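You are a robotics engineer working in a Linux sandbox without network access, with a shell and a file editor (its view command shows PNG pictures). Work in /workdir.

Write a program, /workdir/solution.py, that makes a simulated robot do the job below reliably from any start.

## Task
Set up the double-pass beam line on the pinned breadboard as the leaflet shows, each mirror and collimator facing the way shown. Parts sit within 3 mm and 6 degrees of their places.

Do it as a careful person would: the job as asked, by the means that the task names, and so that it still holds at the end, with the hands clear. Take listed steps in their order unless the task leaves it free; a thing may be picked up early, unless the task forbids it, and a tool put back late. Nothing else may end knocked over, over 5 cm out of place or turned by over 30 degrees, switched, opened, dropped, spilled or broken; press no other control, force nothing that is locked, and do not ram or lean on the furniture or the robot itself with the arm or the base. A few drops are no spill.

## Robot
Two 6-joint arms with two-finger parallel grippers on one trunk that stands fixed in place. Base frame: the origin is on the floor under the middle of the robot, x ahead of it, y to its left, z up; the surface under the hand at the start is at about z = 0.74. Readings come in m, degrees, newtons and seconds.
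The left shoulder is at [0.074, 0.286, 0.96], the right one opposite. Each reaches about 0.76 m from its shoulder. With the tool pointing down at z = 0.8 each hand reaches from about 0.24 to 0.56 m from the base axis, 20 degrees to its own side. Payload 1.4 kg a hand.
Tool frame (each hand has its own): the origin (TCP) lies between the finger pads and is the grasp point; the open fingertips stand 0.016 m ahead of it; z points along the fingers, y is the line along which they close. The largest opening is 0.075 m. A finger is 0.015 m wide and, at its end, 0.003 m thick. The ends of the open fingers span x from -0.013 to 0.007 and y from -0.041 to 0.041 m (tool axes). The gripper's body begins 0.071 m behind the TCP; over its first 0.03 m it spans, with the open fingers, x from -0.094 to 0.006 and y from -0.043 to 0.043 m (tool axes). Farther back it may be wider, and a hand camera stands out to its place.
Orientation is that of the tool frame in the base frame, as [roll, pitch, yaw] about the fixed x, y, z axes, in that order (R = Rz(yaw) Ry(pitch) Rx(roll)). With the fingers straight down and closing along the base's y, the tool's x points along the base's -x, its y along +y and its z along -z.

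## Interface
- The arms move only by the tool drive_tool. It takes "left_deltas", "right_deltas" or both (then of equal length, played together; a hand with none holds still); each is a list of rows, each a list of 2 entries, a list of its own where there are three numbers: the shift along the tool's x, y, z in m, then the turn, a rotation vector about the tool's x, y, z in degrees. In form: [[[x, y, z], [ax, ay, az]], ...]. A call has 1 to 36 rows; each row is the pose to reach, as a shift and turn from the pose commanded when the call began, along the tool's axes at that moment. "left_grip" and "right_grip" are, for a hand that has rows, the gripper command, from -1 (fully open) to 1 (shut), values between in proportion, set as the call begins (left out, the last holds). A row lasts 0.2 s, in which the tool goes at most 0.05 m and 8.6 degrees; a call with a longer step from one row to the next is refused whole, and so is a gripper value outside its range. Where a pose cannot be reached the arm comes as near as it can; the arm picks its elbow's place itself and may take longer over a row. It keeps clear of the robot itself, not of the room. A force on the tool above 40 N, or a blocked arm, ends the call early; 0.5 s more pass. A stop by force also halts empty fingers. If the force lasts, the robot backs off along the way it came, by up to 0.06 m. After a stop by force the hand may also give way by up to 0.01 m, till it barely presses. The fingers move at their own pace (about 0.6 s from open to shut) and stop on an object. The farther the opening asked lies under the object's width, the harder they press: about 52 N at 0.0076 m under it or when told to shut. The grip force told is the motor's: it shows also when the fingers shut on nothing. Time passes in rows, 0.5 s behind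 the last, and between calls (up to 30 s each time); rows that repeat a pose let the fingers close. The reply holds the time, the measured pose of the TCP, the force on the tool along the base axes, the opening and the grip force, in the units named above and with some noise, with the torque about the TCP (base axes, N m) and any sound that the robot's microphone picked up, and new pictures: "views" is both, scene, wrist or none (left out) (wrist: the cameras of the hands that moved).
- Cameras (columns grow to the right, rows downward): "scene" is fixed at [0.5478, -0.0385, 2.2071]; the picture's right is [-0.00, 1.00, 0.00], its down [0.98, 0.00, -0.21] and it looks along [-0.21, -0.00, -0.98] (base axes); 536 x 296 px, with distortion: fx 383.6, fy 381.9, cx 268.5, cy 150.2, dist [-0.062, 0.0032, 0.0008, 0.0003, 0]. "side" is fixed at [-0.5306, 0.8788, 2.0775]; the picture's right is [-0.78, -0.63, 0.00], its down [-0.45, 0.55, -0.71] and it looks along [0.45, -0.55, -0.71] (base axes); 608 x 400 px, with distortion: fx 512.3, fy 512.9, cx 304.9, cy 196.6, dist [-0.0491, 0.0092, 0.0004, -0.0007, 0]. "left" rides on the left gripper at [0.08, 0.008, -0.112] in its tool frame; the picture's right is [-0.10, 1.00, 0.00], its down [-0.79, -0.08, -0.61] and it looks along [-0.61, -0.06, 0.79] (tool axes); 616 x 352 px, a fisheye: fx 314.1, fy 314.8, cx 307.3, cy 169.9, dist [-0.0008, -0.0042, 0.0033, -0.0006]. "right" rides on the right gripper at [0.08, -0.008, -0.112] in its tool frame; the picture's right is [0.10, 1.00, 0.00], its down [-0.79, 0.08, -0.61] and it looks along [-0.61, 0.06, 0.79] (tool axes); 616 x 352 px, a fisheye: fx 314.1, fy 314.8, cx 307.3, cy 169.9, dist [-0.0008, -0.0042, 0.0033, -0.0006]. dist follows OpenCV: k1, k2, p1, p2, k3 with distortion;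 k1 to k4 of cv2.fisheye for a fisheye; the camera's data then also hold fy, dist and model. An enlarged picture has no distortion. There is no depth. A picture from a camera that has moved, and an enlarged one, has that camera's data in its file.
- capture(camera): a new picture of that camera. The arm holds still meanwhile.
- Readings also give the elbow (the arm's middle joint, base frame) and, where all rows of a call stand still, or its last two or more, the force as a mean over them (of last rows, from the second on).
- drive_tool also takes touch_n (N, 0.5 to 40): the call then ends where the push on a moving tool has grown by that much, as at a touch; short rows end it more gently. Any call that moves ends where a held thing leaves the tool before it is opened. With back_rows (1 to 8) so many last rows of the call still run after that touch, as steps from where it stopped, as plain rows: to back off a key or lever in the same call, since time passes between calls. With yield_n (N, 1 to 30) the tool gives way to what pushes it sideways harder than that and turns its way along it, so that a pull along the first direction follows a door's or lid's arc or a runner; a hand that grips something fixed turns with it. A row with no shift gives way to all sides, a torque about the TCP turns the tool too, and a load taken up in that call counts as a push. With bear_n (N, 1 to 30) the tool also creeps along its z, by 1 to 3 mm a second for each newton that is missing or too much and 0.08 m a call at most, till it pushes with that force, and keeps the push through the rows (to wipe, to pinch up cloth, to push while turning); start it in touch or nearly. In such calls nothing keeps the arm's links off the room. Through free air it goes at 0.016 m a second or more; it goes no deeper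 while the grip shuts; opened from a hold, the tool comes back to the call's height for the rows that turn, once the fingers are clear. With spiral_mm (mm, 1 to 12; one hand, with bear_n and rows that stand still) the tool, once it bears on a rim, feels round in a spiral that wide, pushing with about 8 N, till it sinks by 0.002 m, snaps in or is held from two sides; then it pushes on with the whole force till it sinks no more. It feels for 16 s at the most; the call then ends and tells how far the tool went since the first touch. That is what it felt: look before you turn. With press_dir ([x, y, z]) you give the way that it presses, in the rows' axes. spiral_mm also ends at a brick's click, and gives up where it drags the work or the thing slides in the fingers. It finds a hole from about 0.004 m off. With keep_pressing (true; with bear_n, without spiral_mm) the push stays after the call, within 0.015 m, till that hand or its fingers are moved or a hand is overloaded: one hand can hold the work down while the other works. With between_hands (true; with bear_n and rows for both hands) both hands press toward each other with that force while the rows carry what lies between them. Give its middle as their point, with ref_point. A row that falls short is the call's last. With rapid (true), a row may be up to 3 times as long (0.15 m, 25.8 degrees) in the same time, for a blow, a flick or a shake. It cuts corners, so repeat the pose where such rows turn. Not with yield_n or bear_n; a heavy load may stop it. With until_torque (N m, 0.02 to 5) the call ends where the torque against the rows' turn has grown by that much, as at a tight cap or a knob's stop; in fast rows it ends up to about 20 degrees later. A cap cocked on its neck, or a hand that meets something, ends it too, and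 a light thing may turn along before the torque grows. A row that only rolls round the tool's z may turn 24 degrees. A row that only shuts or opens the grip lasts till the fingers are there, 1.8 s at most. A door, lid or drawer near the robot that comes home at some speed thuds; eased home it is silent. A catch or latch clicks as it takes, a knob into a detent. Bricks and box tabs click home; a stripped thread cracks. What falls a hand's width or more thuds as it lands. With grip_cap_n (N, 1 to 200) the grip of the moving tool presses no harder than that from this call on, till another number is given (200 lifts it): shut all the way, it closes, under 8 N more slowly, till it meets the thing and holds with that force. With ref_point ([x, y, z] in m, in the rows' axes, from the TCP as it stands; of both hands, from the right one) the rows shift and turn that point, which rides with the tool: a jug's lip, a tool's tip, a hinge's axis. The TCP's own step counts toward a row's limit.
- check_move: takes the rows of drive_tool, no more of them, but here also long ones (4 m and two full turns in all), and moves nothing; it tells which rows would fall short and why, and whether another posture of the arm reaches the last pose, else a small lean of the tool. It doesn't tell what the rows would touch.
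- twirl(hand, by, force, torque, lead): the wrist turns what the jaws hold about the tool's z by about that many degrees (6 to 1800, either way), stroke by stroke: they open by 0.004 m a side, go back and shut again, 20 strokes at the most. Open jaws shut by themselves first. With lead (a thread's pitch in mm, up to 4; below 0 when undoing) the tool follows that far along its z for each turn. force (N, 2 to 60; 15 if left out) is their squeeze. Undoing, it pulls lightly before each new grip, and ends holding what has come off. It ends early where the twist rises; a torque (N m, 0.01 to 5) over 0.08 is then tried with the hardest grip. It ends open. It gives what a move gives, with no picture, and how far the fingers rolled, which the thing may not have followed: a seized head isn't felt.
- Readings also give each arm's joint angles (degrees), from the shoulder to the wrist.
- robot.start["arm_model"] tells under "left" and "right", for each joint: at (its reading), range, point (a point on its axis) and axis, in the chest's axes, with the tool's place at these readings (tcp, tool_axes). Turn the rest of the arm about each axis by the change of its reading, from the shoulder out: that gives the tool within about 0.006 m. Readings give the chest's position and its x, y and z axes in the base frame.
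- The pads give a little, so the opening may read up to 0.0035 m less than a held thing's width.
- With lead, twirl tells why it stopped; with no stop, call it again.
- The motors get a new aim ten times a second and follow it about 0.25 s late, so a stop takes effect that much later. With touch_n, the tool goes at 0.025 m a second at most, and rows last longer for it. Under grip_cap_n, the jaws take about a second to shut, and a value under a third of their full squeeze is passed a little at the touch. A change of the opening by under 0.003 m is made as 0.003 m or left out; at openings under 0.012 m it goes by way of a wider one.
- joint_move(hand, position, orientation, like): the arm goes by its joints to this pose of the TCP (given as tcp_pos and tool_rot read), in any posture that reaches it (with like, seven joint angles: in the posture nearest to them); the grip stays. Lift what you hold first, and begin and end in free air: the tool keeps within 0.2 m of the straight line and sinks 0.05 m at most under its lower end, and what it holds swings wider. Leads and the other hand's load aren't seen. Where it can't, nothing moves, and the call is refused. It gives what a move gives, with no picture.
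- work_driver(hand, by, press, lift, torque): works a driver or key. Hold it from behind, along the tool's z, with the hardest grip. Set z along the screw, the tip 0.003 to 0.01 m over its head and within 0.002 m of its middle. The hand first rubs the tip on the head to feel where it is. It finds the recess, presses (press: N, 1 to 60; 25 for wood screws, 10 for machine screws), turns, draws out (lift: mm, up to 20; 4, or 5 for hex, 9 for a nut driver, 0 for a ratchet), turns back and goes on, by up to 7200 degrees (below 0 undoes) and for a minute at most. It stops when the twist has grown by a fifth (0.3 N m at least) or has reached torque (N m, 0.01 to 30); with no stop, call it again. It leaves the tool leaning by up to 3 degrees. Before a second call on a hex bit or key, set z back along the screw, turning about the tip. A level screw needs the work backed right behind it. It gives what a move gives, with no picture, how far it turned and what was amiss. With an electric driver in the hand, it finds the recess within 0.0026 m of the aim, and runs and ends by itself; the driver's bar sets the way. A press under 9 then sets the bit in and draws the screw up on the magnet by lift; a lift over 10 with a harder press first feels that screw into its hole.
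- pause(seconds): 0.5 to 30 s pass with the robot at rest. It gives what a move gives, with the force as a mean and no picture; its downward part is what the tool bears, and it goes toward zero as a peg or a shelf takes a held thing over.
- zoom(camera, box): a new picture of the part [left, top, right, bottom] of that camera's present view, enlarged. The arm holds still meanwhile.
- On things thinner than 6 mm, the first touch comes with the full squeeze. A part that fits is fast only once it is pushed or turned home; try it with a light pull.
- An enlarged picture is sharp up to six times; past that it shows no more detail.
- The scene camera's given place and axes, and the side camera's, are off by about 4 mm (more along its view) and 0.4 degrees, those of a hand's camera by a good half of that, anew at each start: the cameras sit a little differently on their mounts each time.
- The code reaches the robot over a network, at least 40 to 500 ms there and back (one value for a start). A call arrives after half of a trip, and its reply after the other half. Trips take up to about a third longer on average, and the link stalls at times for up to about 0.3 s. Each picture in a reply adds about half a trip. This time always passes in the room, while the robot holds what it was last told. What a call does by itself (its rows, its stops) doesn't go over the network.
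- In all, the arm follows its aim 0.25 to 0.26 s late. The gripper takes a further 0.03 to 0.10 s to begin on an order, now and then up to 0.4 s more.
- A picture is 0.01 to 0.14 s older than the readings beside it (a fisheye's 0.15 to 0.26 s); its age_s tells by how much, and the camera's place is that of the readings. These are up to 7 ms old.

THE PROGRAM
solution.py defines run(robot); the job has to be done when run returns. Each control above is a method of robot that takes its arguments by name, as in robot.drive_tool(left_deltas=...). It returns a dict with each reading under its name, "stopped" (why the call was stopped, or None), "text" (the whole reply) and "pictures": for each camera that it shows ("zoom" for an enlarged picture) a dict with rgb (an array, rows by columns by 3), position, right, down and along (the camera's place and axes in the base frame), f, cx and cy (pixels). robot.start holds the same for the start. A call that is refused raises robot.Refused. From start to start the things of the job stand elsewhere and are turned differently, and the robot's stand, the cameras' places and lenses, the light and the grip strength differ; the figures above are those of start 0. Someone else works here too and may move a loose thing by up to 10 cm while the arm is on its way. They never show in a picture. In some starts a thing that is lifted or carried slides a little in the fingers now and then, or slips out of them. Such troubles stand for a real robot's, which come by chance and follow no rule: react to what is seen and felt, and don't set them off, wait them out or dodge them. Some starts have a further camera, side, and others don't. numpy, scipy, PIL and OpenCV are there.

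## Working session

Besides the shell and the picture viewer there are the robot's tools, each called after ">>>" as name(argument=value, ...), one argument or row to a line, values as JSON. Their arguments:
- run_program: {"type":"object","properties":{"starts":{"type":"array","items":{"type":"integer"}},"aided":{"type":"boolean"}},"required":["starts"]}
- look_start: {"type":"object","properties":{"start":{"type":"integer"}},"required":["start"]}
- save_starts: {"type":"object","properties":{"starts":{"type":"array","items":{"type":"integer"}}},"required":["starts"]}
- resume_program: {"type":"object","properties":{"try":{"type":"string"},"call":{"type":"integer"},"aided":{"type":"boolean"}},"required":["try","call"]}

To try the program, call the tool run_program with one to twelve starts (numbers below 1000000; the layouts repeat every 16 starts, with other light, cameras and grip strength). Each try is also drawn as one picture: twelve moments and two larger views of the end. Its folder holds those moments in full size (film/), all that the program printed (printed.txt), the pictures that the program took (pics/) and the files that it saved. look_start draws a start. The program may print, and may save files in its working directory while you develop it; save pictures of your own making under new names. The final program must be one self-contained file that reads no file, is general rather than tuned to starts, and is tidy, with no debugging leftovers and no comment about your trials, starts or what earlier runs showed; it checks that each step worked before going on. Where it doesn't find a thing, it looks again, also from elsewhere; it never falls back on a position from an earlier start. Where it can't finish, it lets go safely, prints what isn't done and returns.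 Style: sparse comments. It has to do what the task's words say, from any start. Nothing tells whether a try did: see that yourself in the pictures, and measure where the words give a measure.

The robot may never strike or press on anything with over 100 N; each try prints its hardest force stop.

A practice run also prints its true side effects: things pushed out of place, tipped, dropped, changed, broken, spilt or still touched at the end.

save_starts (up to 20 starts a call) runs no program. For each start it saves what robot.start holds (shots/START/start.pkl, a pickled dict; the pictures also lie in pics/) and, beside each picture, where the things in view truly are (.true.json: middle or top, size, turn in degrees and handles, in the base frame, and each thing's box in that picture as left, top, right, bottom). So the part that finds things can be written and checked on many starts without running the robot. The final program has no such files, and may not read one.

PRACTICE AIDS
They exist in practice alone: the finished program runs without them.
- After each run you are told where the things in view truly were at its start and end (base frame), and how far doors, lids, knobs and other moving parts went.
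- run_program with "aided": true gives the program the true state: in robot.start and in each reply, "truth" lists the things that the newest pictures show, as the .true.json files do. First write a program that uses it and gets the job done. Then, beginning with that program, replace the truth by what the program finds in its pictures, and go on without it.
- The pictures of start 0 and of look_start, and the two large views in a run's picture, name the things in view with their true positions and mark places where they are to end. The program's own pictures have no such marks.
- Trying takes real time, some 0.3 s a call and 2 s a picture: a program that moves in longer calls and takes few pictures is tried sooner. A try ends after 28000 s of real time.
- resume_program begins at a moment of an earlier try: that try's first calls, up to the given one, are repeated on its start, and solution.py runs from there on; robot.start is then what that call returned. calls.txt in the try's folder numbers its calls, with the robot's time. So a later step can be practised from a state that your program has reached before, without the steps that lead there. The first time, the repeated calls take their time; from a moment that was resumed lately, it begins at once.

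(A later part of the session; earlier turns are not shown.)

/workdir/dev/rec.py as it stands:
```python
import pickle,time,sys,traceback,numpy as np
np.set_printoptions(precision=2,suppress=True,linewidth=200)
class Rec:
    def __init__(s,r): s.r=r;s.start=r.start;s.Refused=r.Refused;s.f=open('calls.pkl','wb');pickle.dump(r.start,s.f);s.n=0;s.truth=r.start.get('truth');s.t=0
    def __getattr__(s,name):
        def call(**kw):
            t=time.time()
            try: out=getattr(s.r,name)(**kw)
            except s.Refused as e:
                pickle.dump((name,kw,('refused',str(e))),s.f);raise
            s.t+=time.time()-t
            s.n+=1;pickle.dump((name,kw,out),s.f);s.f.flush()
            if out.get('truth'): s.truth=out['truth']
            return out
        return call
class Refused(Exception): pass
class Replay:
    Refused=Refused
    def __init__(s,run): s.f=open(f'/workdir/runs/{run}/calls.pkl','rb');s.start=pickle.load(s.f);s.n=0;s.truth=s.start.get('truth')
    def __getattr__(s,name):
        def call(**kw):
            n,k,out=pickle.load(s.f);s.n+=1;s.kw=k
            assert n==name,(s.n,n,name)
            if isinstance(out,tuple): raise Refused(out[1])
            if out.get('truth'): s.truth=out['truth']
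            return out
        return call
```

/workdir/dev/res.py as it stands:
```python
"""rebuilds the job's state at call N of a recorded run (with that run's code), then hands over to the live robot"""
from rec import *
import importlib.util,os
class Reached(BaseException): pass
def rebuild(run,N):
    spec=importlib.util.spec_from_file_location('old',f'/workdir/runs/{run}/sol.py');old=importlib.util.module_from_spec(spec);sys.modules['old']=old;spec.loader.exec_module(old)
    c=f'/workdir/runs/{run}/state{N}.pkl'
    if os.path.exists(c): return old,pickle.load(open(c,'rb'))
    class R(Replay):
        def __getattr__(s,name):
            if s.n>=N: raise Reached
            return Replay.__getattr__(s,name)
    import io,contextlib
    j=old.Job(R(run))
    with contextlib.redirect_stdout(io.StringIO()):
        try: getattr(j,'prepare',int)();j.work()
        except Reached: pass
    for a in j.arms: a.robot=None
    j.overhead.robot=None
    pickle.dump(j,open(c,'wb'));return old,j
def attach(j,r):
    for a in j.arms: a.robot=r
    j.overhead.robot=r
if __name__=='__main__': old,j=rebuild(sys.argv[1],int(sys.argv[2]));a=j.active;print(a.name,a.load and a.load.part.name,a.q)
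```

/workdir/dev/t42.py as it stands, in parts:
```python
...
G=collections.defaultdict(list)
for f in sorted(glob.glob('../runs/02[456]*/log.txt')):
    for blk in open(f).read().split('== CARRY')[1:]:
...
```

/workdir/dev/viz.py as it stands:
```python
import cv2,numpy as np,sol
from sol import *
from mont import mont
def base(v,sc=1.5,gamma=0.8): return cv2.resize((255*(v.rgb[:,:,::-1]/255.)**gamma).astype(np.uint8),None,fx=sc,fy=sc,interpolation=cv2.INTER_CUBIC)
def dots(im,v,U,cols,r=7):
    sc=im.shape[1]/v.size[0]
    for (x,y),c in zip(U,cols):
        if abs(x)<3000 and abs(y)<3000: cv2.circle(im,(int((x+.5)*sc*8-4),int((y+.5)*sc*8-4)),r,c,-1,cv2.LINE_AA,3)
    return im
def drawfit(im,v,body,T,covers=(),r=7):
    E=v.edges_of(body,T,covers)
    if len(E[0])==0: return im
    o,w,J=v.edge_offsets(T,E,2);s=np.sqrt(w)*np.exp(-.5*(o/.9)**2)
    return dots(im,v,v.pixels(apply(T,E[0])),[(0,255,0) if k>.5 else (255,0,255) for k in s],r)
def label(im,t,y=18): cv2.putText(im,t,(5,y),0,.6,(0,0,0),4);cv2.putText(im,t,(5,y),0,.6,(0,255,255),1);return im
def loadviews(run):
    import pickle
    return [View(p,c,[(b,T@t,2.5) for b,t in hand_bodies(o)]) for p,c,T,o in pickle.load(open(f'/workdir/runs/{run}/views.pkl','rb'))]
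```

```bash
cd /workdir; cat src/p6* ; cat dev/drive.py
```

```text
# ---------------------------------------------------------------- the job

class Job:
    def __init__(self, robot):
        self.arms = [Arm(robot, name, shift(-500, 0, -752)) for name in ('right', 'left')]
        self.overhead, self.bench = Overhead(robot, self.arms), Bench(self.arms)
        self.active = None

    @staticmethod
    def rest_angles(arm):
        return backward(arm.side, shift(160, 570 * arm.side, 1000) @ tool_down(70 * arm.side))[0]

    def find_board(self):
        for arm in self.arms:
            arm.jump(self.rest_angles(arm))
        first, doubt = self.overhead.stand, spread(15, 15, 7, 0.4, 0.4, 3)
        guesses = board_guesses(self.overhead.look((0, 0, 0), 950), 220)
        for clarity, width, guess in product((0.4, 0.2, 0), (320, 280, 400), guesses):
            self.overhead.stand = inv(guess) @ first
            fit = fit_board(self.overhead.look((0, 0, 0), width), doubt, clarity=clarity)
            if fit and fit.score > 0.45:
                self.overhead.stand = inv(fit.T) @ self.overhead.stand
                board = inv(self.overhead.stand)
                for arm in self.arms:
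                    arm.stand = inv(shift(*board[:2, 3], 752) @ turn('z', heading(board)))
                return
        raise Trouble('the breadboard was not found')

    def find_leaflet(self):
        for look in (lambda: self.look_at((200, 0, 60), 440, 350), lambda: self.overhead.look((220, 0, 60), 560)):
            if (view := look()) and (T := locate_leaflet(view)) is not None:
                self.bench.leaflet = (leaflet_stand(215), T)
                return
            self.park()

    def clutters(self):
        """Yields what shows from above and is not accounted for, a piece of the bench at a time."""
        self.park()
        for tile in product((-130, 130), (-240, 20, 280), [0]):
            yield Clutter(self.overhead.look(tile, 460), self.bench.covers() + [(*self.bench.leaflet, 0)])

    def identify(self, view, point, names, close):
        """Notes and returns the part at a point, if it is one of these. A close view also tells a part that lies."""
        bench = self.bench
        stances = {name: bench.stances(name, point, close) for name in names}
        for found in recognise(view, point, stances, bench.covers())[:1]:
            part = Part(found.name, found.T, found.score)
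            credible = found.explained > 0.3 and (close or not bench.mistaken(part))
            if credible and bench.add(part, 0.5 if part.rest else 0.44):
                return part

    def survey(self, *suspected):
        """Looks for all parts whose place is not known: from above, then with the hands' cameras."""
        bench = self.bench
        for clutter in self.clutters():
            for point in clutter.spots(0.25):
                names = bench.missing() + [part.name for part in bench.parts if part.score < 0.58]
                if names and not on_board(point) and self.identify(self.overhead.look(point, 190), point, names, False):
                    clutter.explain(bench.covers())
        self.verify_all(0.52)
        if bench.missing():
            self.search([np.r_[point[:2], TABLE + 15] for point in suspected])

    def search(self, spots):
        """Takes close looks at these spots and at all that are not accounted for, the plainest first."""
        bench, clutters = self.bench, list(self.clutters())
        for least, yaw in ((0.65, 10), (0.65, -50), (0.42, 50), (0.27, -10)):
            for clutter in clutters:
                plain = list(clutter.spots(least))
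                spots = [spot for spot in spots if all(norm(spot - other) > 30 for other in plain)]
                spots = plain + spots if least > 0.5 else spots + plain
            for spot in spots:
                if bench.missing() and (view := self.look_at(spot, 230, 280, yaw)):
                    if part := self.identify(view, spot, bench.missing(), True):
                        self.attempt(self.verify, part)

    def verify(self, part):
        """Looks at a loose part from other sides; it is struck off unless a look agrees with the one before."""
        for yaw in (-30, 30, 0):
            view = self.look_at(part.middle, 220, 280, yaw)
            if view and (change := self.locate(view, part)) is not None and change < 6:
                return
        self.bench.strike_off(part)

    def verify_all(self, score):
        for part in list(self.bench.parts):
            if part in self.bench.parts and part.station is None and part.score < score:
                self.attempt(self.verify, part)

    def look_at(self, point, distance, size, yaw=0):
        """A picture of a point from whichever hand gets there, or None."""
        arms = self.arms[::-1] if point[1] > 0 else self.arms
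        for further, arm, lean, more in product((0, 60, 120), arms, (0, 15, -15, 30, 45), (0, -30, 30)):
            q = self.viewpoint(arm, point, distance + further, yaw + more, lean)
            if q is not None:
                self.travel(arm, q, opening=0)
                return arm.look(size, point)

    def travel(self, arm, q, opening=None):
        """Goes to these joint angles, in a bow if the hand or its load would not stay clear otherwise."""
        if self.active not in (None, arm):
            self.park()
        self.active = arm
        points = np.vstack([hand_points(round(max(arm.opening, opening or 0))), arm.load_points])
        path = np.array([arm.q] + arm.line(arm.q, q))
        swell = np.sin(np.pi * np.linspace(0, 1, len(path))) ** 2

        def margins(way):
            heights = apply_each(arm.tool(way), points)[..., 2].min(1)
            return np.c_[heights, self.bench.gap(arm, way, points), arm.room(way)]

        extra = min(len(path), 20) * swell[:, None] * (1, 0.5, 0)
        needed = np.minimum(margins(path[[0, -1]]).min(0), (CRUISE, 20, 10)) - 3 + extra
        best = None
        for bow in BOWS:
            way = path + swell[:, None] * bow
            lack = (needed - margins(way)).max()
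            if not best or lack < best[0]:
                best = (lack, way)
            if lack <= 0:
                break
        arm.follow(best[1][1:], opening)

    def park(self):
        if self.active:
            self.travel(self.active, self.rest_angles(self.active))
        self.active = None

    def viewpoint(self, arm, target, distance, yaw, lean, roll=0):
        """Joint angles from which the target shows just ahead of the fingers, or None."""
        T = tool_down(yaw, lean, roll)
        ray = (T @ arm.eye)[:3, :3] @ unit(np.array([0, -0.25, 1]))
        T[:3, 3] = np.asarray(target) - distance * ray - (T @ arm.eye)[:3, 3]
        q, room = arm.solve(T)
        height = apply(T, hand_points(0))[:, 2].min() - CRUISE
        return q if min(room, height, self.bench.gap(arm, q[None], hand_points(0))[0]) > 20 else None

    def sight_board(self, arm, view):
        """Corrects a view by the board's lines, which calibrate the arm too, or else by the parts on the board."""
        bench, doubt = self.bench, arm.board_doubt()
        seated = [part for part in bench.parts if part.station is not None]
        if fit := fit_board(view, doubt, bench.covers()):
            arm.learn(inv(view.camera) @ fit.T, fit.cov)
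        elif seated:
            body = filled_board(tuple(part.station for part in seated))
            fit = Fit(view, body, np.eye(4), doubt, narrowing(3 * view.scale(view.on_level(view.middle, 0))),
                      bench.covers(*seated))
        if fit and fit.score > 0.45:
            view.move(inv(fit.T))
        return fit

    def calibrate(self, arm):
        """Looks at the board from many postures, first from afar."""
        rng = np.random.default_rng(0)
        options = []
        for _ in range(600):
            target = (rng.uniform(-20, 20), rng.uniform(-130, 130), 0)
            distance, yaw = rng.uniform(230, 370), rng.uniform(-100, 100)
            q = self.viewpoint(arm, target, distance, yaw, rng.uniform(-20, 35), rng.uniform(-20, 20))
            if q is not None:
                options.append((q, distance - 2 * abs(yaw)))
        options = np.array([q for q, _ in sorted(options, key=lambda o: -o[1])])
        chosen = [0]
        for _ in range(24):
            self.travel(arm, options[chosen[-1]], opening=0)
            self.sight_board(arm, arm.look(280))
            if len(arm.sightings) >= 12:
                return
            gaps = norm((options[:, None] - options[chosen]) * (1.5, 1.5, 1, 1, 1.5, 0.6)).min(1)
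            chosen.append(int(gaps[:max(len(options) * len(chosen) // 4, 1)].argmax()))
        raise Trouble(f'the {arm.name} arm does not see the breadboard well enough')
"""development wrapper: logs the job's steps, draws its sightings"""
from rec import *
import sol,os
from sol import *
from viz import *
def hook(cls,name,after):
    f=getattr(cls,name)
    def g(*a,**k):
        try: out=f(*a,**k)
        except Trouble as e: say(f'!! {name}: {e}');raise
        after(out,*a,**k);return out
    setattr(cls,name,g)
S={}
def say(*a): print(f"[{S['r'].n} {time.time()-S['t']:.0f}s]",*a,file=S['log'],flush=True)
def setup(r,logname='log.txt'):
    S.update(r=r,t=time.time(),log=open(logname,'w'))
    from t6 import desc
    hook(Bench,'next_carry',lambda c,b: say('\n== CARRY',desc(c) if c else None))
    hook(Job,'survey',lambda o,j,*a: say('survey missing',j.bench.missing(),[(p.name[:6],*p.T[:2,3].round().astype(int).tolist(),round(heading(p.T)),round(float(p.score),2)) for p in j.bench.parts if p.station is None]))
    hook(Job,'identify',lambda o,j,v,p,n,c: c and say(' identify',p[:2].round(),n,o and (o.name,o.T[:3,3].round(),o.rest,round(float(o.score),2))))
    hook(Job,'verify',lambda o,j,p: say(' VERIFY',p.name,p in j.bench.parts))
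    hook(Job,'find_leaflet',lambda o,j: say('leaflet',untwist(j.bench.leaflet[1])))
    hook(Job,'calibrate',lambda o,j,a: say('cal',a.name,a.cal[:6],a.cal[18:24],np.abs(a.board_errors(a.cal,a.sightings)).mean(0)))
    f=Job.sight
    def sight(j,view,part,slack,*a):
        o=f(j,view,part,slack,*a);say(f' sight {part.name} {o.score:.2f}',untwist(inv(part.T)@o.T),'z',o.T[2,3].round(1));return o
    Job.sight=sight
    hook(Arm,'reach',lambda o,a,p,g: say(' reach mm',apply(a.tool(),p)-g,'give %.3f'%a.ways[0,2]))
    h=Arm.home_in
    def hi(a,p,g,t,height=0):
        n=S['r'].n;o=h(a,p,g,t,height);say(' home_in',o,S['r'].n-n,'nudges',(a.swung(a.steer(a.q,p,g),height,p)-a.q)[STEERED]);return o
    Arm.home_in=hi
    hook(Arm,'grip',lambda o,a,w: say(f' grip {w:.0f} -> {a.opening:.1f}'))
    g=Job.sight_load
    def sl(j,arm):
        L=arm.load;an=L.anchor;h=L.hold;v=g(j,arm)
        def d(h): return np.r_[h[:3,3]-an[:3,3],untwist(h@inv(an))[3:]].round(1).tolist()
        say(f' load {L.score:.2f}',d(L.hold),'SLID' if L.anchor is not an else '','UNSEEN' if L.hold is h else '');return v
    Job.sight_load=sl
    hook(Job,'sight_board',lambda o,j,a,v: len(a.sightings)>12 and say(' board',(f'{o.score:.2f} n{o.count}',untwist(o.T).round(2).tolist(),np.sqrt(o.cov.diagonal()).round(2).tolist()) if o else None))
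    hook(Job,'sight_goal',lambda o,j,a,goal: say(' off goal',untwist(inv(goal)@a.load.part.T),'corr',None if o is None else apply(o,goal[:3,3])-goal[:3,3]))
    hook(Arm,'shake',lambda o,a,p,g,f: say(' shake',apply(a.tool(),p)-g))
    hook(Job,'press',lambda o,*a: say(' PRESS',o))
    hook(Job,'judge',lambda o,j,v,p,k: say(' JUDGE',p.name,k,p.station,o))
    hook(Job,'inspect',lambda o,j: say('INSPECTED undone',[n for n,_ in j.bench.undone()]))
    for n in('perform','recover','work'): hook(Job,n,lambda *a:None)
def run(robot):
    r=Rec(robot);setup(r);open('sol.py','w').write(open(sol.__file__).read())
    try: sol.run(r)
    except Exception: say(traceback.format_exc());print('CRASH',traceback.format_exc()[-300:])
    say('end; robot time',round(r.t))

def resume(robot,run,N,survey=False):
    """goes on from between two carries of an earlier run, with the present code"""
    import subprocess
    c=f'/workdir/runs/{run}/state{N}.pkl'
    if not os.path.exists(c): subprocess.run(['python3','/workdir/dev/res.py',run,str(N)],cwd='/workdir/dev')
    sys.modules['old']=sol;j=pickle.load(open(c,'rb'));r=Rec(robot);setup(r);open('sol.py','w').write(open(sol.__file__).read());open('from.txt','w').write(c)
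    for a in j.arms: a.robot=r;a.blocked=False
    j.overhead.robot=r
    for p in j.bench.parts: p.kind=KINDS[p.name]
    f=j.survey
    def once(*a): j.survey=f
    if not survey: j.survey=once
    try:
        try: j.work()
        except Trouble as e: print(e)
        j.finish()
    except Exception: say(traceback.format_exc());print('CRASH',traceback.format_exc()[-300:])
    say('end; robot time',round(r.t))
```

```bash
cd /workdir; cat src/p7*
```

```text
    def overlook(self, arm, q, point):
        """Joint angles above these from which a point shows well."""
        best = None
        for nod in range(0, 40, 3):
            look = q + (0, 0, 0, nod, 0, 0)
            look = arm.above(look, self.bench.hover(arm.tool(look)))
            if nod and (arm.room(look) < 6 or self.bench.gap(arm, look[None], hand_points(60))[0] < 5):
                break
            best, seen = look, apply(inv(arm.tool(look) @ arm.eye), point)
            if -seen[1] < 0.3 * seen[2]:
                break
        return best

    def sight(self, view, part, slack, with_slot=None):
        """The best sighting of a part near its known pose, whichever way it faces."""
        def attempt(T, *sigmas):
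            doubt = level_doubt(T, slack, slack, *sigmas, 2 * slack)
            return Sighting(view, part.name, T, doubt, slack, covers, with_slot)

        covers = [c for c in self.bench.covers(part) if not with_slot or norm((c[1] - part.T)[:2, 3]) > 10]
        ways = [part] if part.kind.twofold else [part, Part(part.name, part.T @ turn('z', 180))]
        return max((likelier(attempt(way.settled, 0.6, 0.2, 0.2), attempt(way.T, 3, 2, 2)) for way in ways),
                   key=lambda sighting: sighting.score + sighting.facing)

    def locate(self, view, part):
        """Tells how far a loose part is from where it was thought, None if it is hidden. If gone, it is struck off."""
        bench, best = self.bench, self.sight(view, part, 4, part.with_slot)
        if best.score < 0.6:
            if best.hidden:
                return None
            names = sorted({other.name for other in bench.parts if other.station is None} | set(bench.missing()))
            stances = {name: bench.stances(name, part.middle, name == part.name and part.rest) for name in names}
            for found in recognise(view, part.middle, stances, bench.covers(part))[:1]:
                best = likelier(best, found)
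        if best.score < 0.43 or best.name != part.name:
            bench.strike_off(part)
            bench.add(Part(best.name, best.T, best.score), 0.55)
            raise Trouble(f'the {part.name} is not where it was seen')
        change = untwist(inv(part.T) @ best.T)
        part.T, part.score = best.T, max(best.score, part.score)
        bench.note_slot(part)
        return max(norm(change[:3]), norm(change[3:]))

    def approach(self, carry):
        """Poises the open fingers just over the part and tells how far; None if the carry no longer suits it."""
        arm, part, bench = carry.arm, carry.part, self.bench
        spare = bench.spare(arm, part, part.T, carry.grasp, carry.width, carry.skew)
        self.travel(arm, self.overlook(arm, arm.solve(carry.target)[0], part.middle), carry.width + spare)
        arm.jump(arm.command)
        for look in range(4):
            change = self.locate(arm.look(280, part.middle), part) or 0
            if change > 12 or bench.spare(arm, part, part.T, carry.grasp, carry.width, carry.skew, 1.5) < spare:
                return None
            top = max(apply(part.T, part.kind.body.corners)[:, 2].max() + 5, 48)
            over = top - apply(carry.target, hand_points(round(arm.opening)))[:, 2].min()
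            if look and change < 3.5:
                return over
            if look:
                arm.rise(bench.hover(arm.tool()))
            arm.lower(arm.above(arm.solve(carry.target)[0], over), bench.hover(carry.target) - over)

    def pick(self, carry):
        """Takes the part up; False if the carry has to be planned anew."""
        arm, part = carry.arm, carry.part
        if (over := self.approach(carry)) is None:
            self.lift(arm)
            return False
        opening, spot = arm.opening, carry.target[:3, 3]
        there = arm.home_in((0, 0, 0), spot + (0, 0, over), (0.5, 0.4, 0.4))
        if there:
            arm.reach((0, 0, 0), spot)
        if not there or not arm.home_in((0, 0, 0), spot, (0.2, 0.3, 0.3)):
            raise Trouble(f'the fingers did not get round the {part.name}')
        arm.grip(0)
        if not arm.holds(carry.width):
            arm.grip(opening)
            raise Trouble(f'the {part.name} was not gripped squarely')
        arm.load = Load(part, inv(arm.tool()) @ turned(part.T, carry.skew), carry.grasp, carry.width)
        self.lift(arm)
        return True

    def lift(self, arm):
        arm.rise(self.bench.hover(arm.tool(), arm.load_points))

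    def sight_load(self, arm):
        """Sees how the load sits in the fingers, and returns the view."""
        load, part, tool = arm.load, arm.load.part, arm.tool()
        if not arm.holds(load.width):
            raise Trouble(f'the {part.name} has slipped')
        view, covers = arm.look(280, apply(tool @ load.hold, (0, 0, 10))), self.bench.covers(part)
        seen, kind, lead = (view.bare(), HELD[part.name], 0.15) if part.name in HELD else (view, None, 0.05)
        doubt = level_doubt(load.anchor, 0.7, 0.7, 0.7, 0.5, 0.25, 0.4)
        best = firm = Sighting(seen, part.name, tool @ load.anchor, doubt, 3, covers, kind)
        moved = norm(apply(inv(tool @ load.anchor), firm.T[:3, 3])) > 2.2
        if moved or firm.score < load.score - 0.1:
            doubt = level_doubt(load.hold, 5, 1.5, 5, 1.5, 8, 1.5)
            for x, z, angle in sorted(product((0, -6, 6), (0, -5, 5, 10), (0, -12, 12, -25, 25)), key=norm):
                start = tool @ shift(x, 0, z) @ turn('y', angle) @ load.hold
                slid = Sighting(seen, part.name, start, doubt, 3, covers, kind)
                best = likelier(best, slid, lead if best is firm else 0.03)
                if best.score > max(load.score - 0.04, 0.64):
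                    break
        if best.score > 0.45:
            load.hold, load.score = inv(tool) @ best.T, max(best.score, 0.6)
            if moved or best is not firm:
                load.anchor = load.hold
        part.T = tool @ load.hold
        return view

    def sight_goal(self, arm, goal):
        """Looks at the load and the board; tells by what the arm's pose has to be corrected."""
        part, view = arm.load.part, self.sight_load(arm)
        self.sight_board(arm, view)
        correction = view.camera @ inv(arm.tool() @ arm.eye)
        for holder, slot in self.bench.slots():
            if norm(slot[:3, 3] - goal[:3, 3]) < 5:
                doubt = level_doubt(holder.T, 0.6, 0.6, 0.1, 0.1, 0.1, 1)
                sighting = Sighting(view, holder.name, holder.T, doubt, 1.5, self.bench.covers(holder))
                if sighting.score > 0.45:
                    correction = holder.T @ inv(sighting.T) @ correction
        part.T = correction @ arm.tool() @ arm.load.hold
        return correction

    def spare(self, arm, goal):
        load = arm.load
        return self.bench.spare(arm, load.part, goal, inv(load.hold), load.width, 0, 2.5)

    def seat(self, arm, goal):
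        """Lines the load up just over the pins or the slot, and lets it down until it is home."""
        load, bench = arm.load, self.bench
        entry = POST_HEIGHT if load.part.name in HOLDER_OF else PIN_HEIGHT
        # The camera judges least well along its view, so further tries vary the aim that way.
        along = unit((goal @ inv(load.hold))[:3, 0] * (1, 1, 0))
        variations, error, correction = [0, 0, 1.2, -1.2, 2.2, -2.2], 0.5 * along, np.eye(4)
        for attempt in range(9):
            wanted = shift(*(error + variations[0] * along + (0, 0, entry))) @ goal
            q = arm.swung(arm.solve(inv(correction) @ wanted @ inv(load.hold))[0], 6, load.foot)
            arm.lower(q, bench.hover(arm.tool(q), load.points), load.foot)
            for look in range(4):
                correction = self.sight_goal(arm, goal)
                aim = inv(correction) @ wanted
                there = arm.steer(arm.q, load.foot, aim[:3, 3])
                askew = untwist(inv(aim) @ arm.tool(there) @ load.hold)[3:]
                if max(norm(askew[:2]) / 2.5, abs(askew[2]) / 1.5) > 1 + attempt / 6:
                    break
                if look and (abs(there - arm.q)[3:5] < 0.2 + 0.03 * look).all():
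                    if self.press(arm, goal, aim[:3, 3], entry):
                        return
                    variations.append(variations.pop(0))
                    # Resting on top, the load shows by its height how far off it is seen along the view.
                    excess = load.part.T[2, 3] - goal[2, 3] - entry
                    if abs(excess) < 2:
                        ray = unit((arm.tool() @ arm.eye)[:3, 3] - apply(arm.tool(), load.foot))
                        error = 0.3 * along + ray * np.clip(0.8 * excess / max(ray[2], 0.2), -2.5, 2.5)
                    break
                arm.home_in(load.foot, aim[:3, 3], (0.35, 0.12, 0.14), 6)
            self.lift(arm)
            if not self.spare(arm, goal):
                break
        load.jammed = True
        raise Trouble(f'the {load.part.name} did not go home')

    def press(self, arm, goal, mouth, entry):
        """Swings the load into the mouth by the shoulder alone, then shakes it home."""
        def depth():
            return mouth[2] - apply(arm.tool(), foot)[2]

        foot = arm.load.foot
        arm.glide(np.linspace(arm.q, arm.swung(arm.q, depth() - 7, foot), 13)[1:])
        for _ in range(3):
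            if (before := depth()) > entry - 1:
                break
            arm.shake(foot, mouth - (0, 0, entry if before > 6 else before), 6)
            if depth() < max(before + 2, 4):
                break
        arm.send([arm.eased()] * 2)
        self.sight_goal(arm, goal)
        off = untwist(inv(goal) @ arm.load.part.T)
        return norm(off[:2]) < (5 if off[2] < 2 else 3) and off[2] < entry / 2 and norm(off[3:]) < 6

    def put(self, arm, goal):
        """Carries the load over and sets it down."""
        load, bench = arm.load, self.bench
        T = goal @ inv(load.hold)
        self.travel(arm, arm.above(arm.solve(T)[0], bench.hover(T, load.points)))
        self.sight_load(arm)
        if not self.spare(arm, goal):
            raise Trouble(f'the {load.part.name} has shifted too much in the fingers')
        if on_board(goal[:3, 3]):
            self.seat(arm, goal)
        else:
            self.set_down(arm, goal)
        self.let_go(arm, goal)

    def set_down(self, arm, goal):
        T = shift(z=-3) @ goal @ inv(arm.load.hold)
        arm.lower(arm.solve(T)[0], self.bench.hover(T, arm.load.points), arm.load.foot)

    def let_go(self, arm, goal):
        arm.grip(arm.load.width + np.clip(self.spare(arm, goal), 8, 12))
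        arm.load.part.T, arm.load = goal, None
        self.lift(arm)

    def put_aside(self, arm):
        """Sets the load down on a free spot, upright if the hand can do that."""
        load, bench = arm.load, self.bench
        upright, crowding = bench.free_spots(load.part)
        crowding[load.jammed & (upright[:, 2, 3] > 0)] = np.inf
        way = norm(upright[:, :3, 3] - arm.tool()[:3, 3])
        for rest in load.part.kind.rests:
            spots = upright @ rest
            costs = crowding + way / 600 + bench.strain(arm, spots @ inv(load.hold))
            for k in np.argsort(costs)[:150]:
                if np.isfinite(costs[k]) and self.spare(arm, spots[k]):
                    return self.put(arm, spots[k])
        self.travel(arm, arm.above(arm.solve(load.source @ inv(load.hold))[0], CRUISE))
        self.set_down(arm, load.source)
        self.let_go(arm, load.source)

    def recover(self, arm):
        """Gets the hand up and empty."""
        if arm.load and not arm.holds(arm.load.width):
            self.bench.parts.remove(arm.load.part)
            arm.load = None
        self.lift(arm)
        if arm.stopped:
            arm.jump(arm.q)
        if arm.load:
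            self.put_aside(arm)

    def attempt(self, step, *arguments):
        """Takes a step and tells whether it went through; if not, the hand is brought back to a safe state."""
        for tries in range(5):
            try:
                self.recover(self.active) if tries else step(*arguments)
                return not tries
            except Trouble as trouble:
                print(trouble)
        raise Trouble(f'the {self.active.name} arm cannot get clear')

    def sight_seat(self, view, part, station):
        """A sighting of a part near its station and, if it sits there, its pose by the plan."""
        sighting = self.sight(view, part, 2)
        goal = min(self.bench.goals(station), key=lambda goal: norm(untwist(inv(goal) @ sighting.T)[3:]))
        if norm(untwist(inv(goal) @ sighting.T)[3:]) < 20:
            seated = Sighting(view, part.name, goal, spread(0.4, 0.4, 0.3, 0.3, 0.3, 0.5), 1.5, self.bench.covers(part))
            sighting = sighting if is_home(sighting.T, goal) else likelier(seated, sighting, 0.1)
        return sighting, goal if is_home(sighting.T, goal) else None

    def judge(self, view, part, station):
        """Notes whether a part sits at its station; False if the view does not show it well."""
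        sighting, home = self.sight_seat(view, part, station)
        if sighting.score < 0.45:
            return False
        part.T, part.station, part.score = (sighting.T, None, sighting.score) if home is None else (home, station, 1)
        return True

    def confirm(self, part, station, view=None):
        """Checks that a part sits at its station, from further sides if need be."""
        shown = False
        for yaw in (None, 0, -40, 40):
            if yaw is not None or not view:
                view = self.look_at(part.middle, 210, 280, yaw or 0)
            if view:
                self.sight_board(self.active, view)
                shown |= self.judge(view, part, station)
            if shown and (part.station is not None or yaw is not None):
                return
        self.bench.parts.remove(part)

    def perform(self, carry):
        arm, part = carry.arm, carry.part
        if self.pick(carry):
            self.put(arm, carry.goal)
            if carry.station is not None:
                self.travel(arm, self.overlook(arm, arm.above(arm.q, -30), part.middle))
                self.confirm(part, carry.station, arm.look(280, part.middle))

    def inspect(self):
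        """Checks once more all parts that have been set."""
        bench = self.bench
        unchecked = [part for station in range(len(STATIONS)) if (part := bench.seated(station))]
        while unchecked:
            first = unchecked.pop(0)
            view = self.look_at(first.middle, 230, 280)
            self.confirm(first, first.station, view)
            for part in list(unchecked):
                if view and view.shows(apply(part.T, part.kind.body.corners)).all():
                    sighting, home = self.sight_seat(view, part, part.station)
                    if sighting.score > 0.55 and home is not None:
                        unchecked.remove(part)

    def prepare(self):
        self.find_board()
        for arm in self.arms:
            self.calibrate(arm)
        self.find_leaflet()

    def work(self):
        bench = self.bench
        for _ in range(4):
            self.attempt(self.survey)
            for _ in range(45):
                if not (carry := bench.next_carry()):
                    break
                carry.part.carries += 1
                if not self.attempt(self.perform, carry):
                    carry.part.failures.append((carry.arm, carry.grasp))
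                if carry.part not in bench.parts:
                    self.attempt(self.survey, carry.part.middle)
            if self.attempt(self.inspect) and not bench.undone():
                return
            self.verify_all(np.inf)

    def finish(self):
        """Lets go, takes the hands away and tells what is not done."""
        arm = self.active
        if arm and arm.load:
            with suppress(Trouble):
                lowest = min(apply(arm.tool(), arm.load.points), key=lambda point: point[2])
                arm.rise((0 if on_board(lowest) else TABLE) - lowest[2])
            with suppress(Trouble):
                self.let_go(arm, arm.tool() @ arm.load.hold)
        with suppress(Trouble):
            self.park()
        for name, T in self.bench.undone():
            print(f'not done: the {name} at x {T[0, 3]:.0f}, y {T[1, 3]:.0f} mm on the breadboard')


def run(robot):
    job = Job(robot)
    try:
        job.prepare()
        job.work()
    except Trouble as trouble:
        print(trouble)
    job.finish()
```

```bash
cd /workdir; cat dev/t40.py; echo ------; cat dev/t6.py; echo ------; cat dev/t30.py; echo -----; cat dev/dump.py; cat dev/sub.py; cat dev/rec.py; cat dev/res.py; ls runs | tail -30
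```

```text
from dump import *
import sol
class B2(Body):
    @cached_property
    def edges(self):
        found=[]
        for hull in self.hulls:
            normals = hull.equations[:, :3]
            for f, (triangle, others) in enumerate(zip(hull.simplices, hull.neighbors)):
                for m, g in enumerate(others):
                    cos = normals[f] @ normals[g]
                    if g > f and cos < 0.9999:
                        a, b = hull.points[np.delete(triangle, m)]
                        found.append((a, b, normals[f], normals[g], self.CREASE if cos < 0.85 else self.OUTLINE))
        rows = []
        for a, b, *rest in found:
            n = max(1, round(norm((b - a) / self.step)))
            rows += [(a + (b - a) * (k + 0.5) / n, unit(b - a), *rest) for k in range(n)]
        return [np.array(column) for column in zip(*rows)]
H={}
for n in HOLDER_OF:
    k=frame(n.split()[0]);k.body=B2([h.points for h in k.body.hulls],step=np.array([0.2,1.5,1.5]));H[n]=k
M=float(sys.argv[1]) if len(sys.argv)>1 else -1
for s in range(64,76):
    if s==74: continue
    D=views(f'025_start{s}',lambda d:'frame' in d['name'] and d['what']=='held')
    last=None;cnt=0
    for d in D:
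        cnt=cnt+1 if d['name']==last else 0;last=d['name']
        if cnt>2: continue
        v=d['view'];v.hand=[(b,t,M) for b,t,_ in v.hand];tool=d['tool'];hold=inv(tool)@d['T']
        firm=Sighting(v,d['name'],d['T'],level_doubt(hold,.7,.7,.7,.5,.25,.4),3,d['covers'],H[d['name']])
        doubt=level_doubt(hold,5,1.5,5,1.5,8,1.5);R=[]
        for x,z,a in sorted(product((0,-6,6),(0,-5,5),(0,-12,12)),key=norm) if cnt==0 else [(0,0,0)]:
            R.append(Sighting(v,d['name'],tool@shift(x,0,z)@turn('y',a)@hold,doubt,3,d['covers'],H[d['name']]))
        b=max(R,key=lambda s:s.score)
        def dd(T): h=inv(tool)@T;return np.r_[h[:3,3]-hold[:3,3],untwist(h@inv(hold))[4]].round(1)
        print(s,d['n'],d['name'][:3],f'{firm.score:.2f}',dd(firm.T),f'| {R[0].score:.2f}',dd(R[0].T),f'| {b.score:.2f}' if cnt==0 else '',dd(b.T) if cnt==0 else '')
------
from fake import *
import sys
LEAF={**pickle.load(open('/workdir/dev/leaf0.pkl','rb')),**pickle.load(open('/workdir/dev/leaf1.pkl','rb')),0:shift(185,-20,TABLE),10:shift(185,-20,TABLE)}
def world(s):
    class R: start=pickle.load(open(f'../shots/{s}/start.pkl','rb'))
    b=truth.board(truth.layout(s));arms=[Arm(R,n,shift(*-b)) for n in('right','left')];w=Bench(arms)
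    for p in trueparts(s): w.add(p,0)
    w.leaflet=(leaflet_stand(215),LEAF[s]);return w,b
def desc(c):
    T=c.goal@c.grasp;S=turned(c.part.T,c.skew)@c.grasp
    return f"{c.part.name[:8]}>{c.station} {c.arm.name[0]} c{c.cost:.1f} tilt{np.degrees(np.arccos(-S[2,2])):.0f}/{np.degrees(np.arccos(-T[2,2])):.0f} w{c.width:.0f} room{c.arm.solve(S)[1]:.0f}/{c.arm.solve(T)[1]:.0f}"+(f' skew{c.skew}' if c.skew else '')
if __name__=='__main__':
  for s in map(int,sys.argv[1:]):
    w,b=world(s);t=time.time();n=0;out=[]
    while c:=w.next_carry():
        n+=1
        if c.cost>4 or c.station is None: out.append(desc(c))
        assert c.station is None or not w.taken(c.part,c.station)
        c.part.T=c.goal;c.part.station=c.station;c.part.carries+=1
    print(s,b[:2].round(),n,'carries',round(time.time()-t),'s','; '.join(out),'LEFT',[(p.name,(p.T[:2,3]+b[:2]).round().tolist(),round(heading(p.T))) for p in w.parts if p.station is None],flush=True)
------
"""planner with random joint offsets and one part moved"""
from t6 import *
for seed in range(int(sys.argv[1]),int(sys.argv[2])):
    s=seed%16;w,b=world(s);rng=np.random.default_rng(seed);t=time.time();n=0;out=[]
    if seed>15:
        for a in w.arms: a.cal[:6]=rng.normal(0,1.7,6)
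        p=w.parts[rng.choice([i for i,p in enumerate(w.parts) if p.name not in HOLDER_OF])]
        for _ in range(50):
            a=rng.uniform(0,6.3);T=turned(shift(*rng.uniform(30,100)*np.array([np.cos(a),np.sin(a)]))@p.T,rng.uniform(-30,30))
            if not on_board(T[:3,3],35) and all(norm((o.T-T)[:2,3])>62 for o in w.parts if o is not p) and -345<T[1,3]<385 and T[0,3]+b[0]>215 and w.leaflet[0].distance(apply(inv(w.leaflet[1]),T[:3,3]))>35: p.T=T;break
    while c:=w.next_carry():
        n+=1
        if c.cost>4: out.append(desc(c))
        c.part.T=c.goal;c.part.station=c.station;c.part.carries+=1
    print(seed,s,n,round(time.time()-t),'s','; '.join(out)[:200],'LEFT'*any(p.station is None for p in w.parts),[(p.name,(p.T[:2,3]+b[:2]).round().tolist(),round(heading(p.T))) for p in w.parts if p.station is None] or '',flush=True)
-----
"""replays a run and stores every close sighting: (call, what, name, picture, camera, tool, opening, T, others)"""
from drive import *
def dump(run,N=1e9):
    class R(Replay):
        def __getattr__(s,k):
            assert s.n<N;return Replay.__getattr__(s,k)
    r=R(run);D=[];j=Job(r)
    def keep(what,view,part,T):
        a=j.active;D.append(dict(n=r.n,what=what,name=part.name,pic=dict(rgb=view.rgb,f=view.f,cx=view.middle[0],cy=view.middle[1]),view=view,tool0=view.camera@inv(a.eye),cam0=view.camera.copy(),opening=a.opening,T=T,others=[(p.name,p.T,p.station) for p in j.bench.parts if p is not part]))
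    f=Job.sight
    def sight(j,view,part,slack,*a):
        o=f(j,view,part,slack,*a);keep('seated' if slack<3 else 'loose',view,part,o.T);return o
    Job.sight=sight
    g=Job.sight_load
    def sl(j,arm): view=g(j,arm);keep('held',view,arm.load.part,arm.load.part.T);return view
    Job.sight_load=sl
    G=[];gr=Arm.grip
    def grip(a,w): gr(a,w);G.append(dict(n=r.n,w=w,tool=a.tool(),eye=a.eye,cal=a.cal.copy(),lead=a.lead.copy(),arm=a.name,q=a.q))
    Arm.grip=grip
    try: j.prepare();j.work()
    except Exception as e: print(r.n,repr(e)[:200])
    for d in D:
        v=d.pop('view');M=v.camera@inv(d.pop('cam0'));d.update(camera=v.camera,tool=M@d.pop('tool0'),T=M@d['T'],board=not np.allclose(M,np.eye(4)) or d['what']=='seated')
    pickle.dump(G,open(f'/workdir/runs/{run}/grips.pkl','wb'));pickle.dump(D,open(f'/workdir/runs/{run}/views.pkl','wb'));print(len(D))
def views(run,keep=lambda d:True):
    D=[d for d in pickle.load(open(f'/workdir/runs/{run}/views.pkl','rb')) if keep(d)]
    for d in D: d['view']=View(d['pic'],d['camera'],[(b,d['tool']@t,2) for b,t in hand_bodies(d['opening'])]);d['covers']=[(KINDS[n].body,T,1.5) for n,T,_ in d['others']]
    return D
def crop(d,T=None,sc=3,w=200,draw=True):
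    v=d['view'];T=d['T'] if T is None else T;b=KINDS[d['name']].body;im=base(v,sc,0.75)
    if draw: drawfit(im,v,b,T,d['covers'],9)
    c=(v.pixels(apply(T,b.corners)).min(0)+v.pixels(apply(T,b.corners)).max(0))/2*sc;h=int(w*sc/2)
    return cv2.getRectSubPix(im,(2*h,2*h),tuple(c.round()+.5))
if __name__=='__main__': dump(sys.argv[1],*map(int,sys.argv[2:]))
def sub(f,a,b):
    f='/workdir/src/'+[n for n in __import__('os').listdir('/workdir/src') if n.startswith(f)][0]
    s=open(f).read();assert s.count(a)==1,(f,a,s.count(a));open(f,'w').write(s.replace(a,b))
def cut(f,a,b,new):
    f='/workdir/src/'+[n for n in __import__('os').listdir('/workdir/src') if n.startswith(f)][0]
    s=open(f).read();assert s.count(a)==1,(f,a,s.count(a));i=s.index(a);j=s.index(b,i+1) if b else len(s);open(f,'w').write(s[:i]+new+s[j:])
import pickle,time,sys,traceback,numpy as np
np.set_printoptions(precision=2,suppress=True,linewidth=200)
class Rec:
    def __init__(s,r): s.r=r;s.start=r.start;s.Refused=r.Refused;s.f=open('calls.pkl','wb');pickle.dump(r.start,s.f);s.n=0;s.truth=r.start.get('truth');s.t=0
    def __getattr__(s,name):
        def call(**kw):
            t=time.time()
            try: out=getattr(s.r,name)(**kw)
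            except s.Refused as e:
                pickle.dump((name,kw,('refused',str(e))),s.f);raise
            s.t+=time.time()-t
            s.n+=1;pickle.dump((name,kw,out),s.f);s.f.flush()
            if out.get('truth'): s.truth=out['truth']
            return out
        return call
class Refused(Exception): pass
class Replay:
    Refused=Refused
    def __init__(s,run): s.f=open(f'/workdir/runs/{run}/calls.pkl','rb');s.start=pickle.load(s.f);s.n=0;s.truth=s.start.get('truth')
    def __getattr__(s,name):
        def call(**kw):
            n,k,out=pickle.load(s.f);s.n+=1;s.kw=k
            assert n==name,(s.n,n,name)
            if isinstance(out,tuple): raise Refused(out[1])
            if out.get('truth'): s.truth=out['truth']
            return out
        return call
"""rebuilds the job's state at call N of a recorded run (with that run's code), then hands over to the live robot"""
from rec import *
import importlib.util,os
class Reached(BaseException): pass
def rebuild(run,N):
    spec=importlib.util.spec_from_file_location('old',f'/workdir/runs/{run}/sol.py');old=importlib.util.module_from_spec(spec);sys.modules['old']=old;spec.loader.exec_module(old)
    c=f'/workdir/runs/{run}/state{N}.pkl'
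    if os.path.exists(c): return old,pickle.load(open(c,'rb'))
    class R(Replay):
        def __getattr__(s,name):
            if s.n>=N: raise Reached
            return Replay.__getattr__(s,name)
    import io,contextlib
    j=old.Job(R(run))
    with contextlib.redirect_stdout(io.StringIO()):
        try: getattr(j,'prepare',int)();j.work()
        except Reached: pass
    for a in j.arms: a.robot=None
    j.overhead.robot=None
    pickle.dump(j,open(c,'wb'));return old,j
def attach(j,r):
    for a in j.arms: a.robot=r
    j.overhead.robot=r
if __name__=='__main__': old,j=rebuild(sys.argv[1],int(sys.argv[2]));a=j.active;print(a.name,a.load and a.load.part.name,a.q)
024_start48
024_start50
024_start53
024_start54
024_start56
024_start57
025_start64
025_start65
025_start66
025_start67
025_start68
025_start69
025_start70
025_start71
025_start72
025_start73
025_start74
025_start75
026_start76
026_start77
026_start78
026_start79
026_start80
026_start81
026_start82
026_start85
026_start86
026_start88
026_start90
026_start91
```

```bash
cd /workdir; for r in runs/026_start*; do grep -H -E "SLID" $r/log.txt | sed 's#runs/026_start##; s#/log.txt##' ; done | cut -c1-120; echo; grep -c . runs/026_start*/log.txt; grep -h "!!" runs/02[456]_start*/log.txt | sed 's/\[[^]]*\]//' | sed -E 's/the (input|output|end|folding|red|blue|yellow|green) /the /' | sort | uniq -c | sort -rn | head -40
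```

```text
76:[241 627s]  load 0.64 [2.1, 0.5, 0.3, 0.2, -0.1, 0.1] SLID 
76:[385 960s]  load 0.64 [2.0, -0.9, -2.2, 0.5, 1.7, -1.3] SLID 
77:[407 937s]  load 0.69 [3.6, 0.3, 9.4, -0.2, 2.6, 0.1] SLID 
77:[636 1348s]  load 0.68 [1.5, 0.2, -2.5, -1.0, -0.4, 0.6] SLID 
77:[655 1401s]  load 0.74 [-17.9, 0.8, 16.9, 1.2, -7.9, -0.5] SLID 
77:[854 1819s]  load 0.60 [8.9, 0.0, 4.4, -0.4, 6.6, 1.0] SLID 
77:[887 1910s]  load 0.60 [-30.2, 2.3, -0.4, -1.2, -18.8, 0.3] SLID 
77:[891 1926s]  load 0.65 [28.4, -2.5, 3.1, 1.8, 20.6, -0.7] SLID 
78:[403 900s]  load 0.74 [1.8, -0.6, 3.6, 0.3, 2.7, 0.3] SLID 
78:[484 1081s]  load 0.77 [0.7, -0.1, -2.1, -0.6, 1.6, -0.1] SLID 
78:[824 1776s]  load 0.73 [-3.5, 0.3, 2.0, -0.8, -0.5, -0.1] SLID 
79:[226 534s]  load 0.81 [-0.3, 0.7, -0.2, 0.3, 0.7, 0.4] SLID 
79:[263 661s]  load 0.72 [1.2, -0.0, -2.6, -0.8, 0.0, 0.0] SLID 
79:[387 933s]  load 0.61 [1.6, 0.8, -0.7, -0.1, 5.0, 0.4] SLID 
79:[412 991s]  load 0.83 [-0.2, 0.0, -2.3, -0.6, -4.9, -0.1] SLID 
79:[428 1020s]  load 0.81 [3.1, -0.0, 0.4, -0.2, 3.8, -0.3] SLID 
80:[307 765s]  load 0.62 [5.3, -0.3, 6.4, -0.2, 0.2, 0.2] SLID 
80:[343 836s]  load 0.83 [-3.4, 0.5, -2.5, -0.3, -0.1, -0.1] SLID 
80:[371 896s]  load 0.92 [-0.2, -0.3, -1.4, -0.1, -1.4, 0.0] SLID 
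81:[517 1269s]  load 0.70 [-1.3, -0.8, -3.7, 0.7, -6.4, -0.2] SLID 
82:[551 1196s]  load 0.75 [-0.9, 0.2, 1.8, -0.1, 1.5, -1.1] SLID 
82:[578 1251s]  load 0.60 [0.2, -0.1, -1.5, 0.4, -0.8, -0.3] SLID 
82:[618 1341s]  load 0.70 [-7.4, -0.2, 8.7, -0.1, -2.6, -0.1] SLID 
82:[687 1509s]  load 0.71 [6.8, -0.4, -9.1, -0.6, 0.2, 0.3] SLID 
82:[807 1778s]  load 0.71 [-13.2, 0.2, 14.0, 0.2, -4.5, -0.7] SLID 
85:[252 652s]  load 0.76 [-0.9, -0.1, 0.5, 0.2, 0.2, -0.1] SLID 
85:[320 812s]  load 0.78 [-4.5, -0.8, -2.6, 1.0, -0.5, -0.4] SLID 
85:[382 942s]  load 0.73 [14.8, 1.3, -12.9, -0.5, 20.2, 0.8] SLID 
85:[468 1134s]  load 0.85 [-0.8, -0.5, -1.1, -0.2, -1.7, 0.1] SLID 
85:[548 1314s]  load 0.73 [-0.6, -0.3, -2.0, -0.2, -1.6, -0.3] SLID 
85:[830 1958s]  load 0.68 [-2.7, 0.1, 4.6, -0.0, -1.4, -0.2] SLID 
86:[793 1723s]  load 0.74 [-5.3, 0.3, 5.2, -0.3, -2.6, -0.4] SLID 
86:[797 1734s]  load 0.73 [13.4, -1.1, -7.1, 1.0, 37.8, -1.6] SLID 
86:[801 1747s]  load 0.64 [-27.4, 0.2, 3.9, -0.2, -23.6, 0.2] SLID 
86:[805 1758s]  load 0.73 [16.5, 1.1, 10.5, 0.1, 16.3, 0.4] SLID 
86:[840 1871s]  load 0.60 [-30.4, -0.1, -8.0, -0.8, -32.8, 1.2] SLID 
86:[844 1882s]  load 0.79 [17.1, 1.3, 14.0, -0.5, 14.7, -0.0] SLID 
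86:[955 2057s]  load 0.68 [-0.4, -0.3, 8.3, 0.4, -0.2, -0.8] SLID 
88:[405 1095s]  load 0.75 [-0.1, 0.5, -0.4, -0.1, 0.9, 0.3] SLID 
88:[564 1463s]  load 0.84 [-1.6, -0.6, -0.6, 0.1, -1.7, 0.1] SLID 
88:[591 1532s]  load 0.60 [-0.8, 0.2, 0.3, -0.1, 0.1, 0.2] SLID 
88:[625 1623s]  load 0.60 [-0.9, -1.3, 0.0, 0.2, -1.1, 0.1] SLID 
88:[670 1745s]  load 0.65 [8.4, 0.3, 3.3, 0.1, 6.4, -0.4] SLID 
88:[775 2022s]  load 0.60 [-3.3, -0.1, 1.8, -0.8, -2.4, 0.3] SLID 
90:[298 744s]  load 0.79 [3.6, 0.3, 4.8, -0.3, 4.9, -0.5] SLID 
91:[491 1256s]  load 0.64 [1.7, -0.9, -3.9, -0.7, -1.6, -0.0] SLID 
91:[499 1276s]  load 0.69 [-0.8, 0.5, 2.6, -0.3, 1.9, -0.2] SLID 

runs/026_start76/log.txt:547
runs/026_start77/log.txt:778
runs/026_start78/log.txt:675
runs/026_start79/log.txt:516
runs/026_start80/log.txt:622
runs/026_start81/log.txt:647
runs/026_start82/log.txt:844
runs/026_start85/log.txt:706
runs/026_start86/log.txt:849
runs/026_start88/log.txt:662
runs/026_start90/log.txt:559
runs/026_start91/log.txt:555
    174  !! perform: the iris is not where it was seen
      7  !! perform: the frame did not go home
      4  !! perform: the frame is not where it was seen
      3  !! perform: the holder is not where it was seen
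      2  !! perform: the shutter is not where it was seen
      2  !! perform: the holder has shifted too much in the fingers
      2  !! perform: the collimator did not go home
      1  !! verify: the iris is not where it was seen
      1  !! recover: the frame did not go home
      1  !! reach: the right arm was stopped: stopped in row 6 (right hand): the force on the tool passed its limit at 40 N (the readings are from after the stop); the commanded pose is now the measured one
      1  !! perform: the right arm was stopped: stopped in row 8 (right hand): the held thing left the tool; the commanded pose is now the measured one
      1  !! perform: the right arm was stopped: stopped in row 7 (right hand): the held thing left the tool; the commanded pose is now the measured one
      1  !! perform: the right arm was stopped: stopped in row 6 (right hand): the force on the tool passed its limit at 40 N (the readings are from after the stop); the commanded pose is now the measured one
      1  !! perform: the right arm was stopped: stopped in row 12 (right hand): the held thing left the tool; the commanded pose is now the measured one
      1  !! perform: the right arm was stopped: stopped in row 11 (right hand): the held thing left the tool; the commanded pose is now the measured one
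      1  !! perform: the modulator was not gripped squarely
      1  !! perform: the mirror has shifted too much in the fingers
      1  !! perform: the left arm was stopped: stopped in row 9 (left hand): the held thing left the tool; the commanded pose is now the measured one
      1  !! perform: the left arm was stopped: stopped in row 8 (left hand): the held thing left the tool; the commanded pose is now the measured one
      1  !! perform: the left arm was stopped: stopped in row 7 (left hand): the held thing left the tool; the commanded pose is now the measured one
      1  !! perform: the left arm was stopped: stopped in row 10 (left hand): the held thing left the tool; the commanded pose is now the measured one
      1  !! perform: the isolator is not where it was seen
      1  !! perform: the isolator has shifted too much in the fingers
      1  !! perform: the iris did not go home
      1  !! perform: the holder was not gripped squarely
      1  !! perform: the holder did not go home
      1  !! perform: the fingers did not get round the iris
      1  !! perform: the fingers did not get round the collimator
      1  !! perform: the collimator is not where it was seen
```

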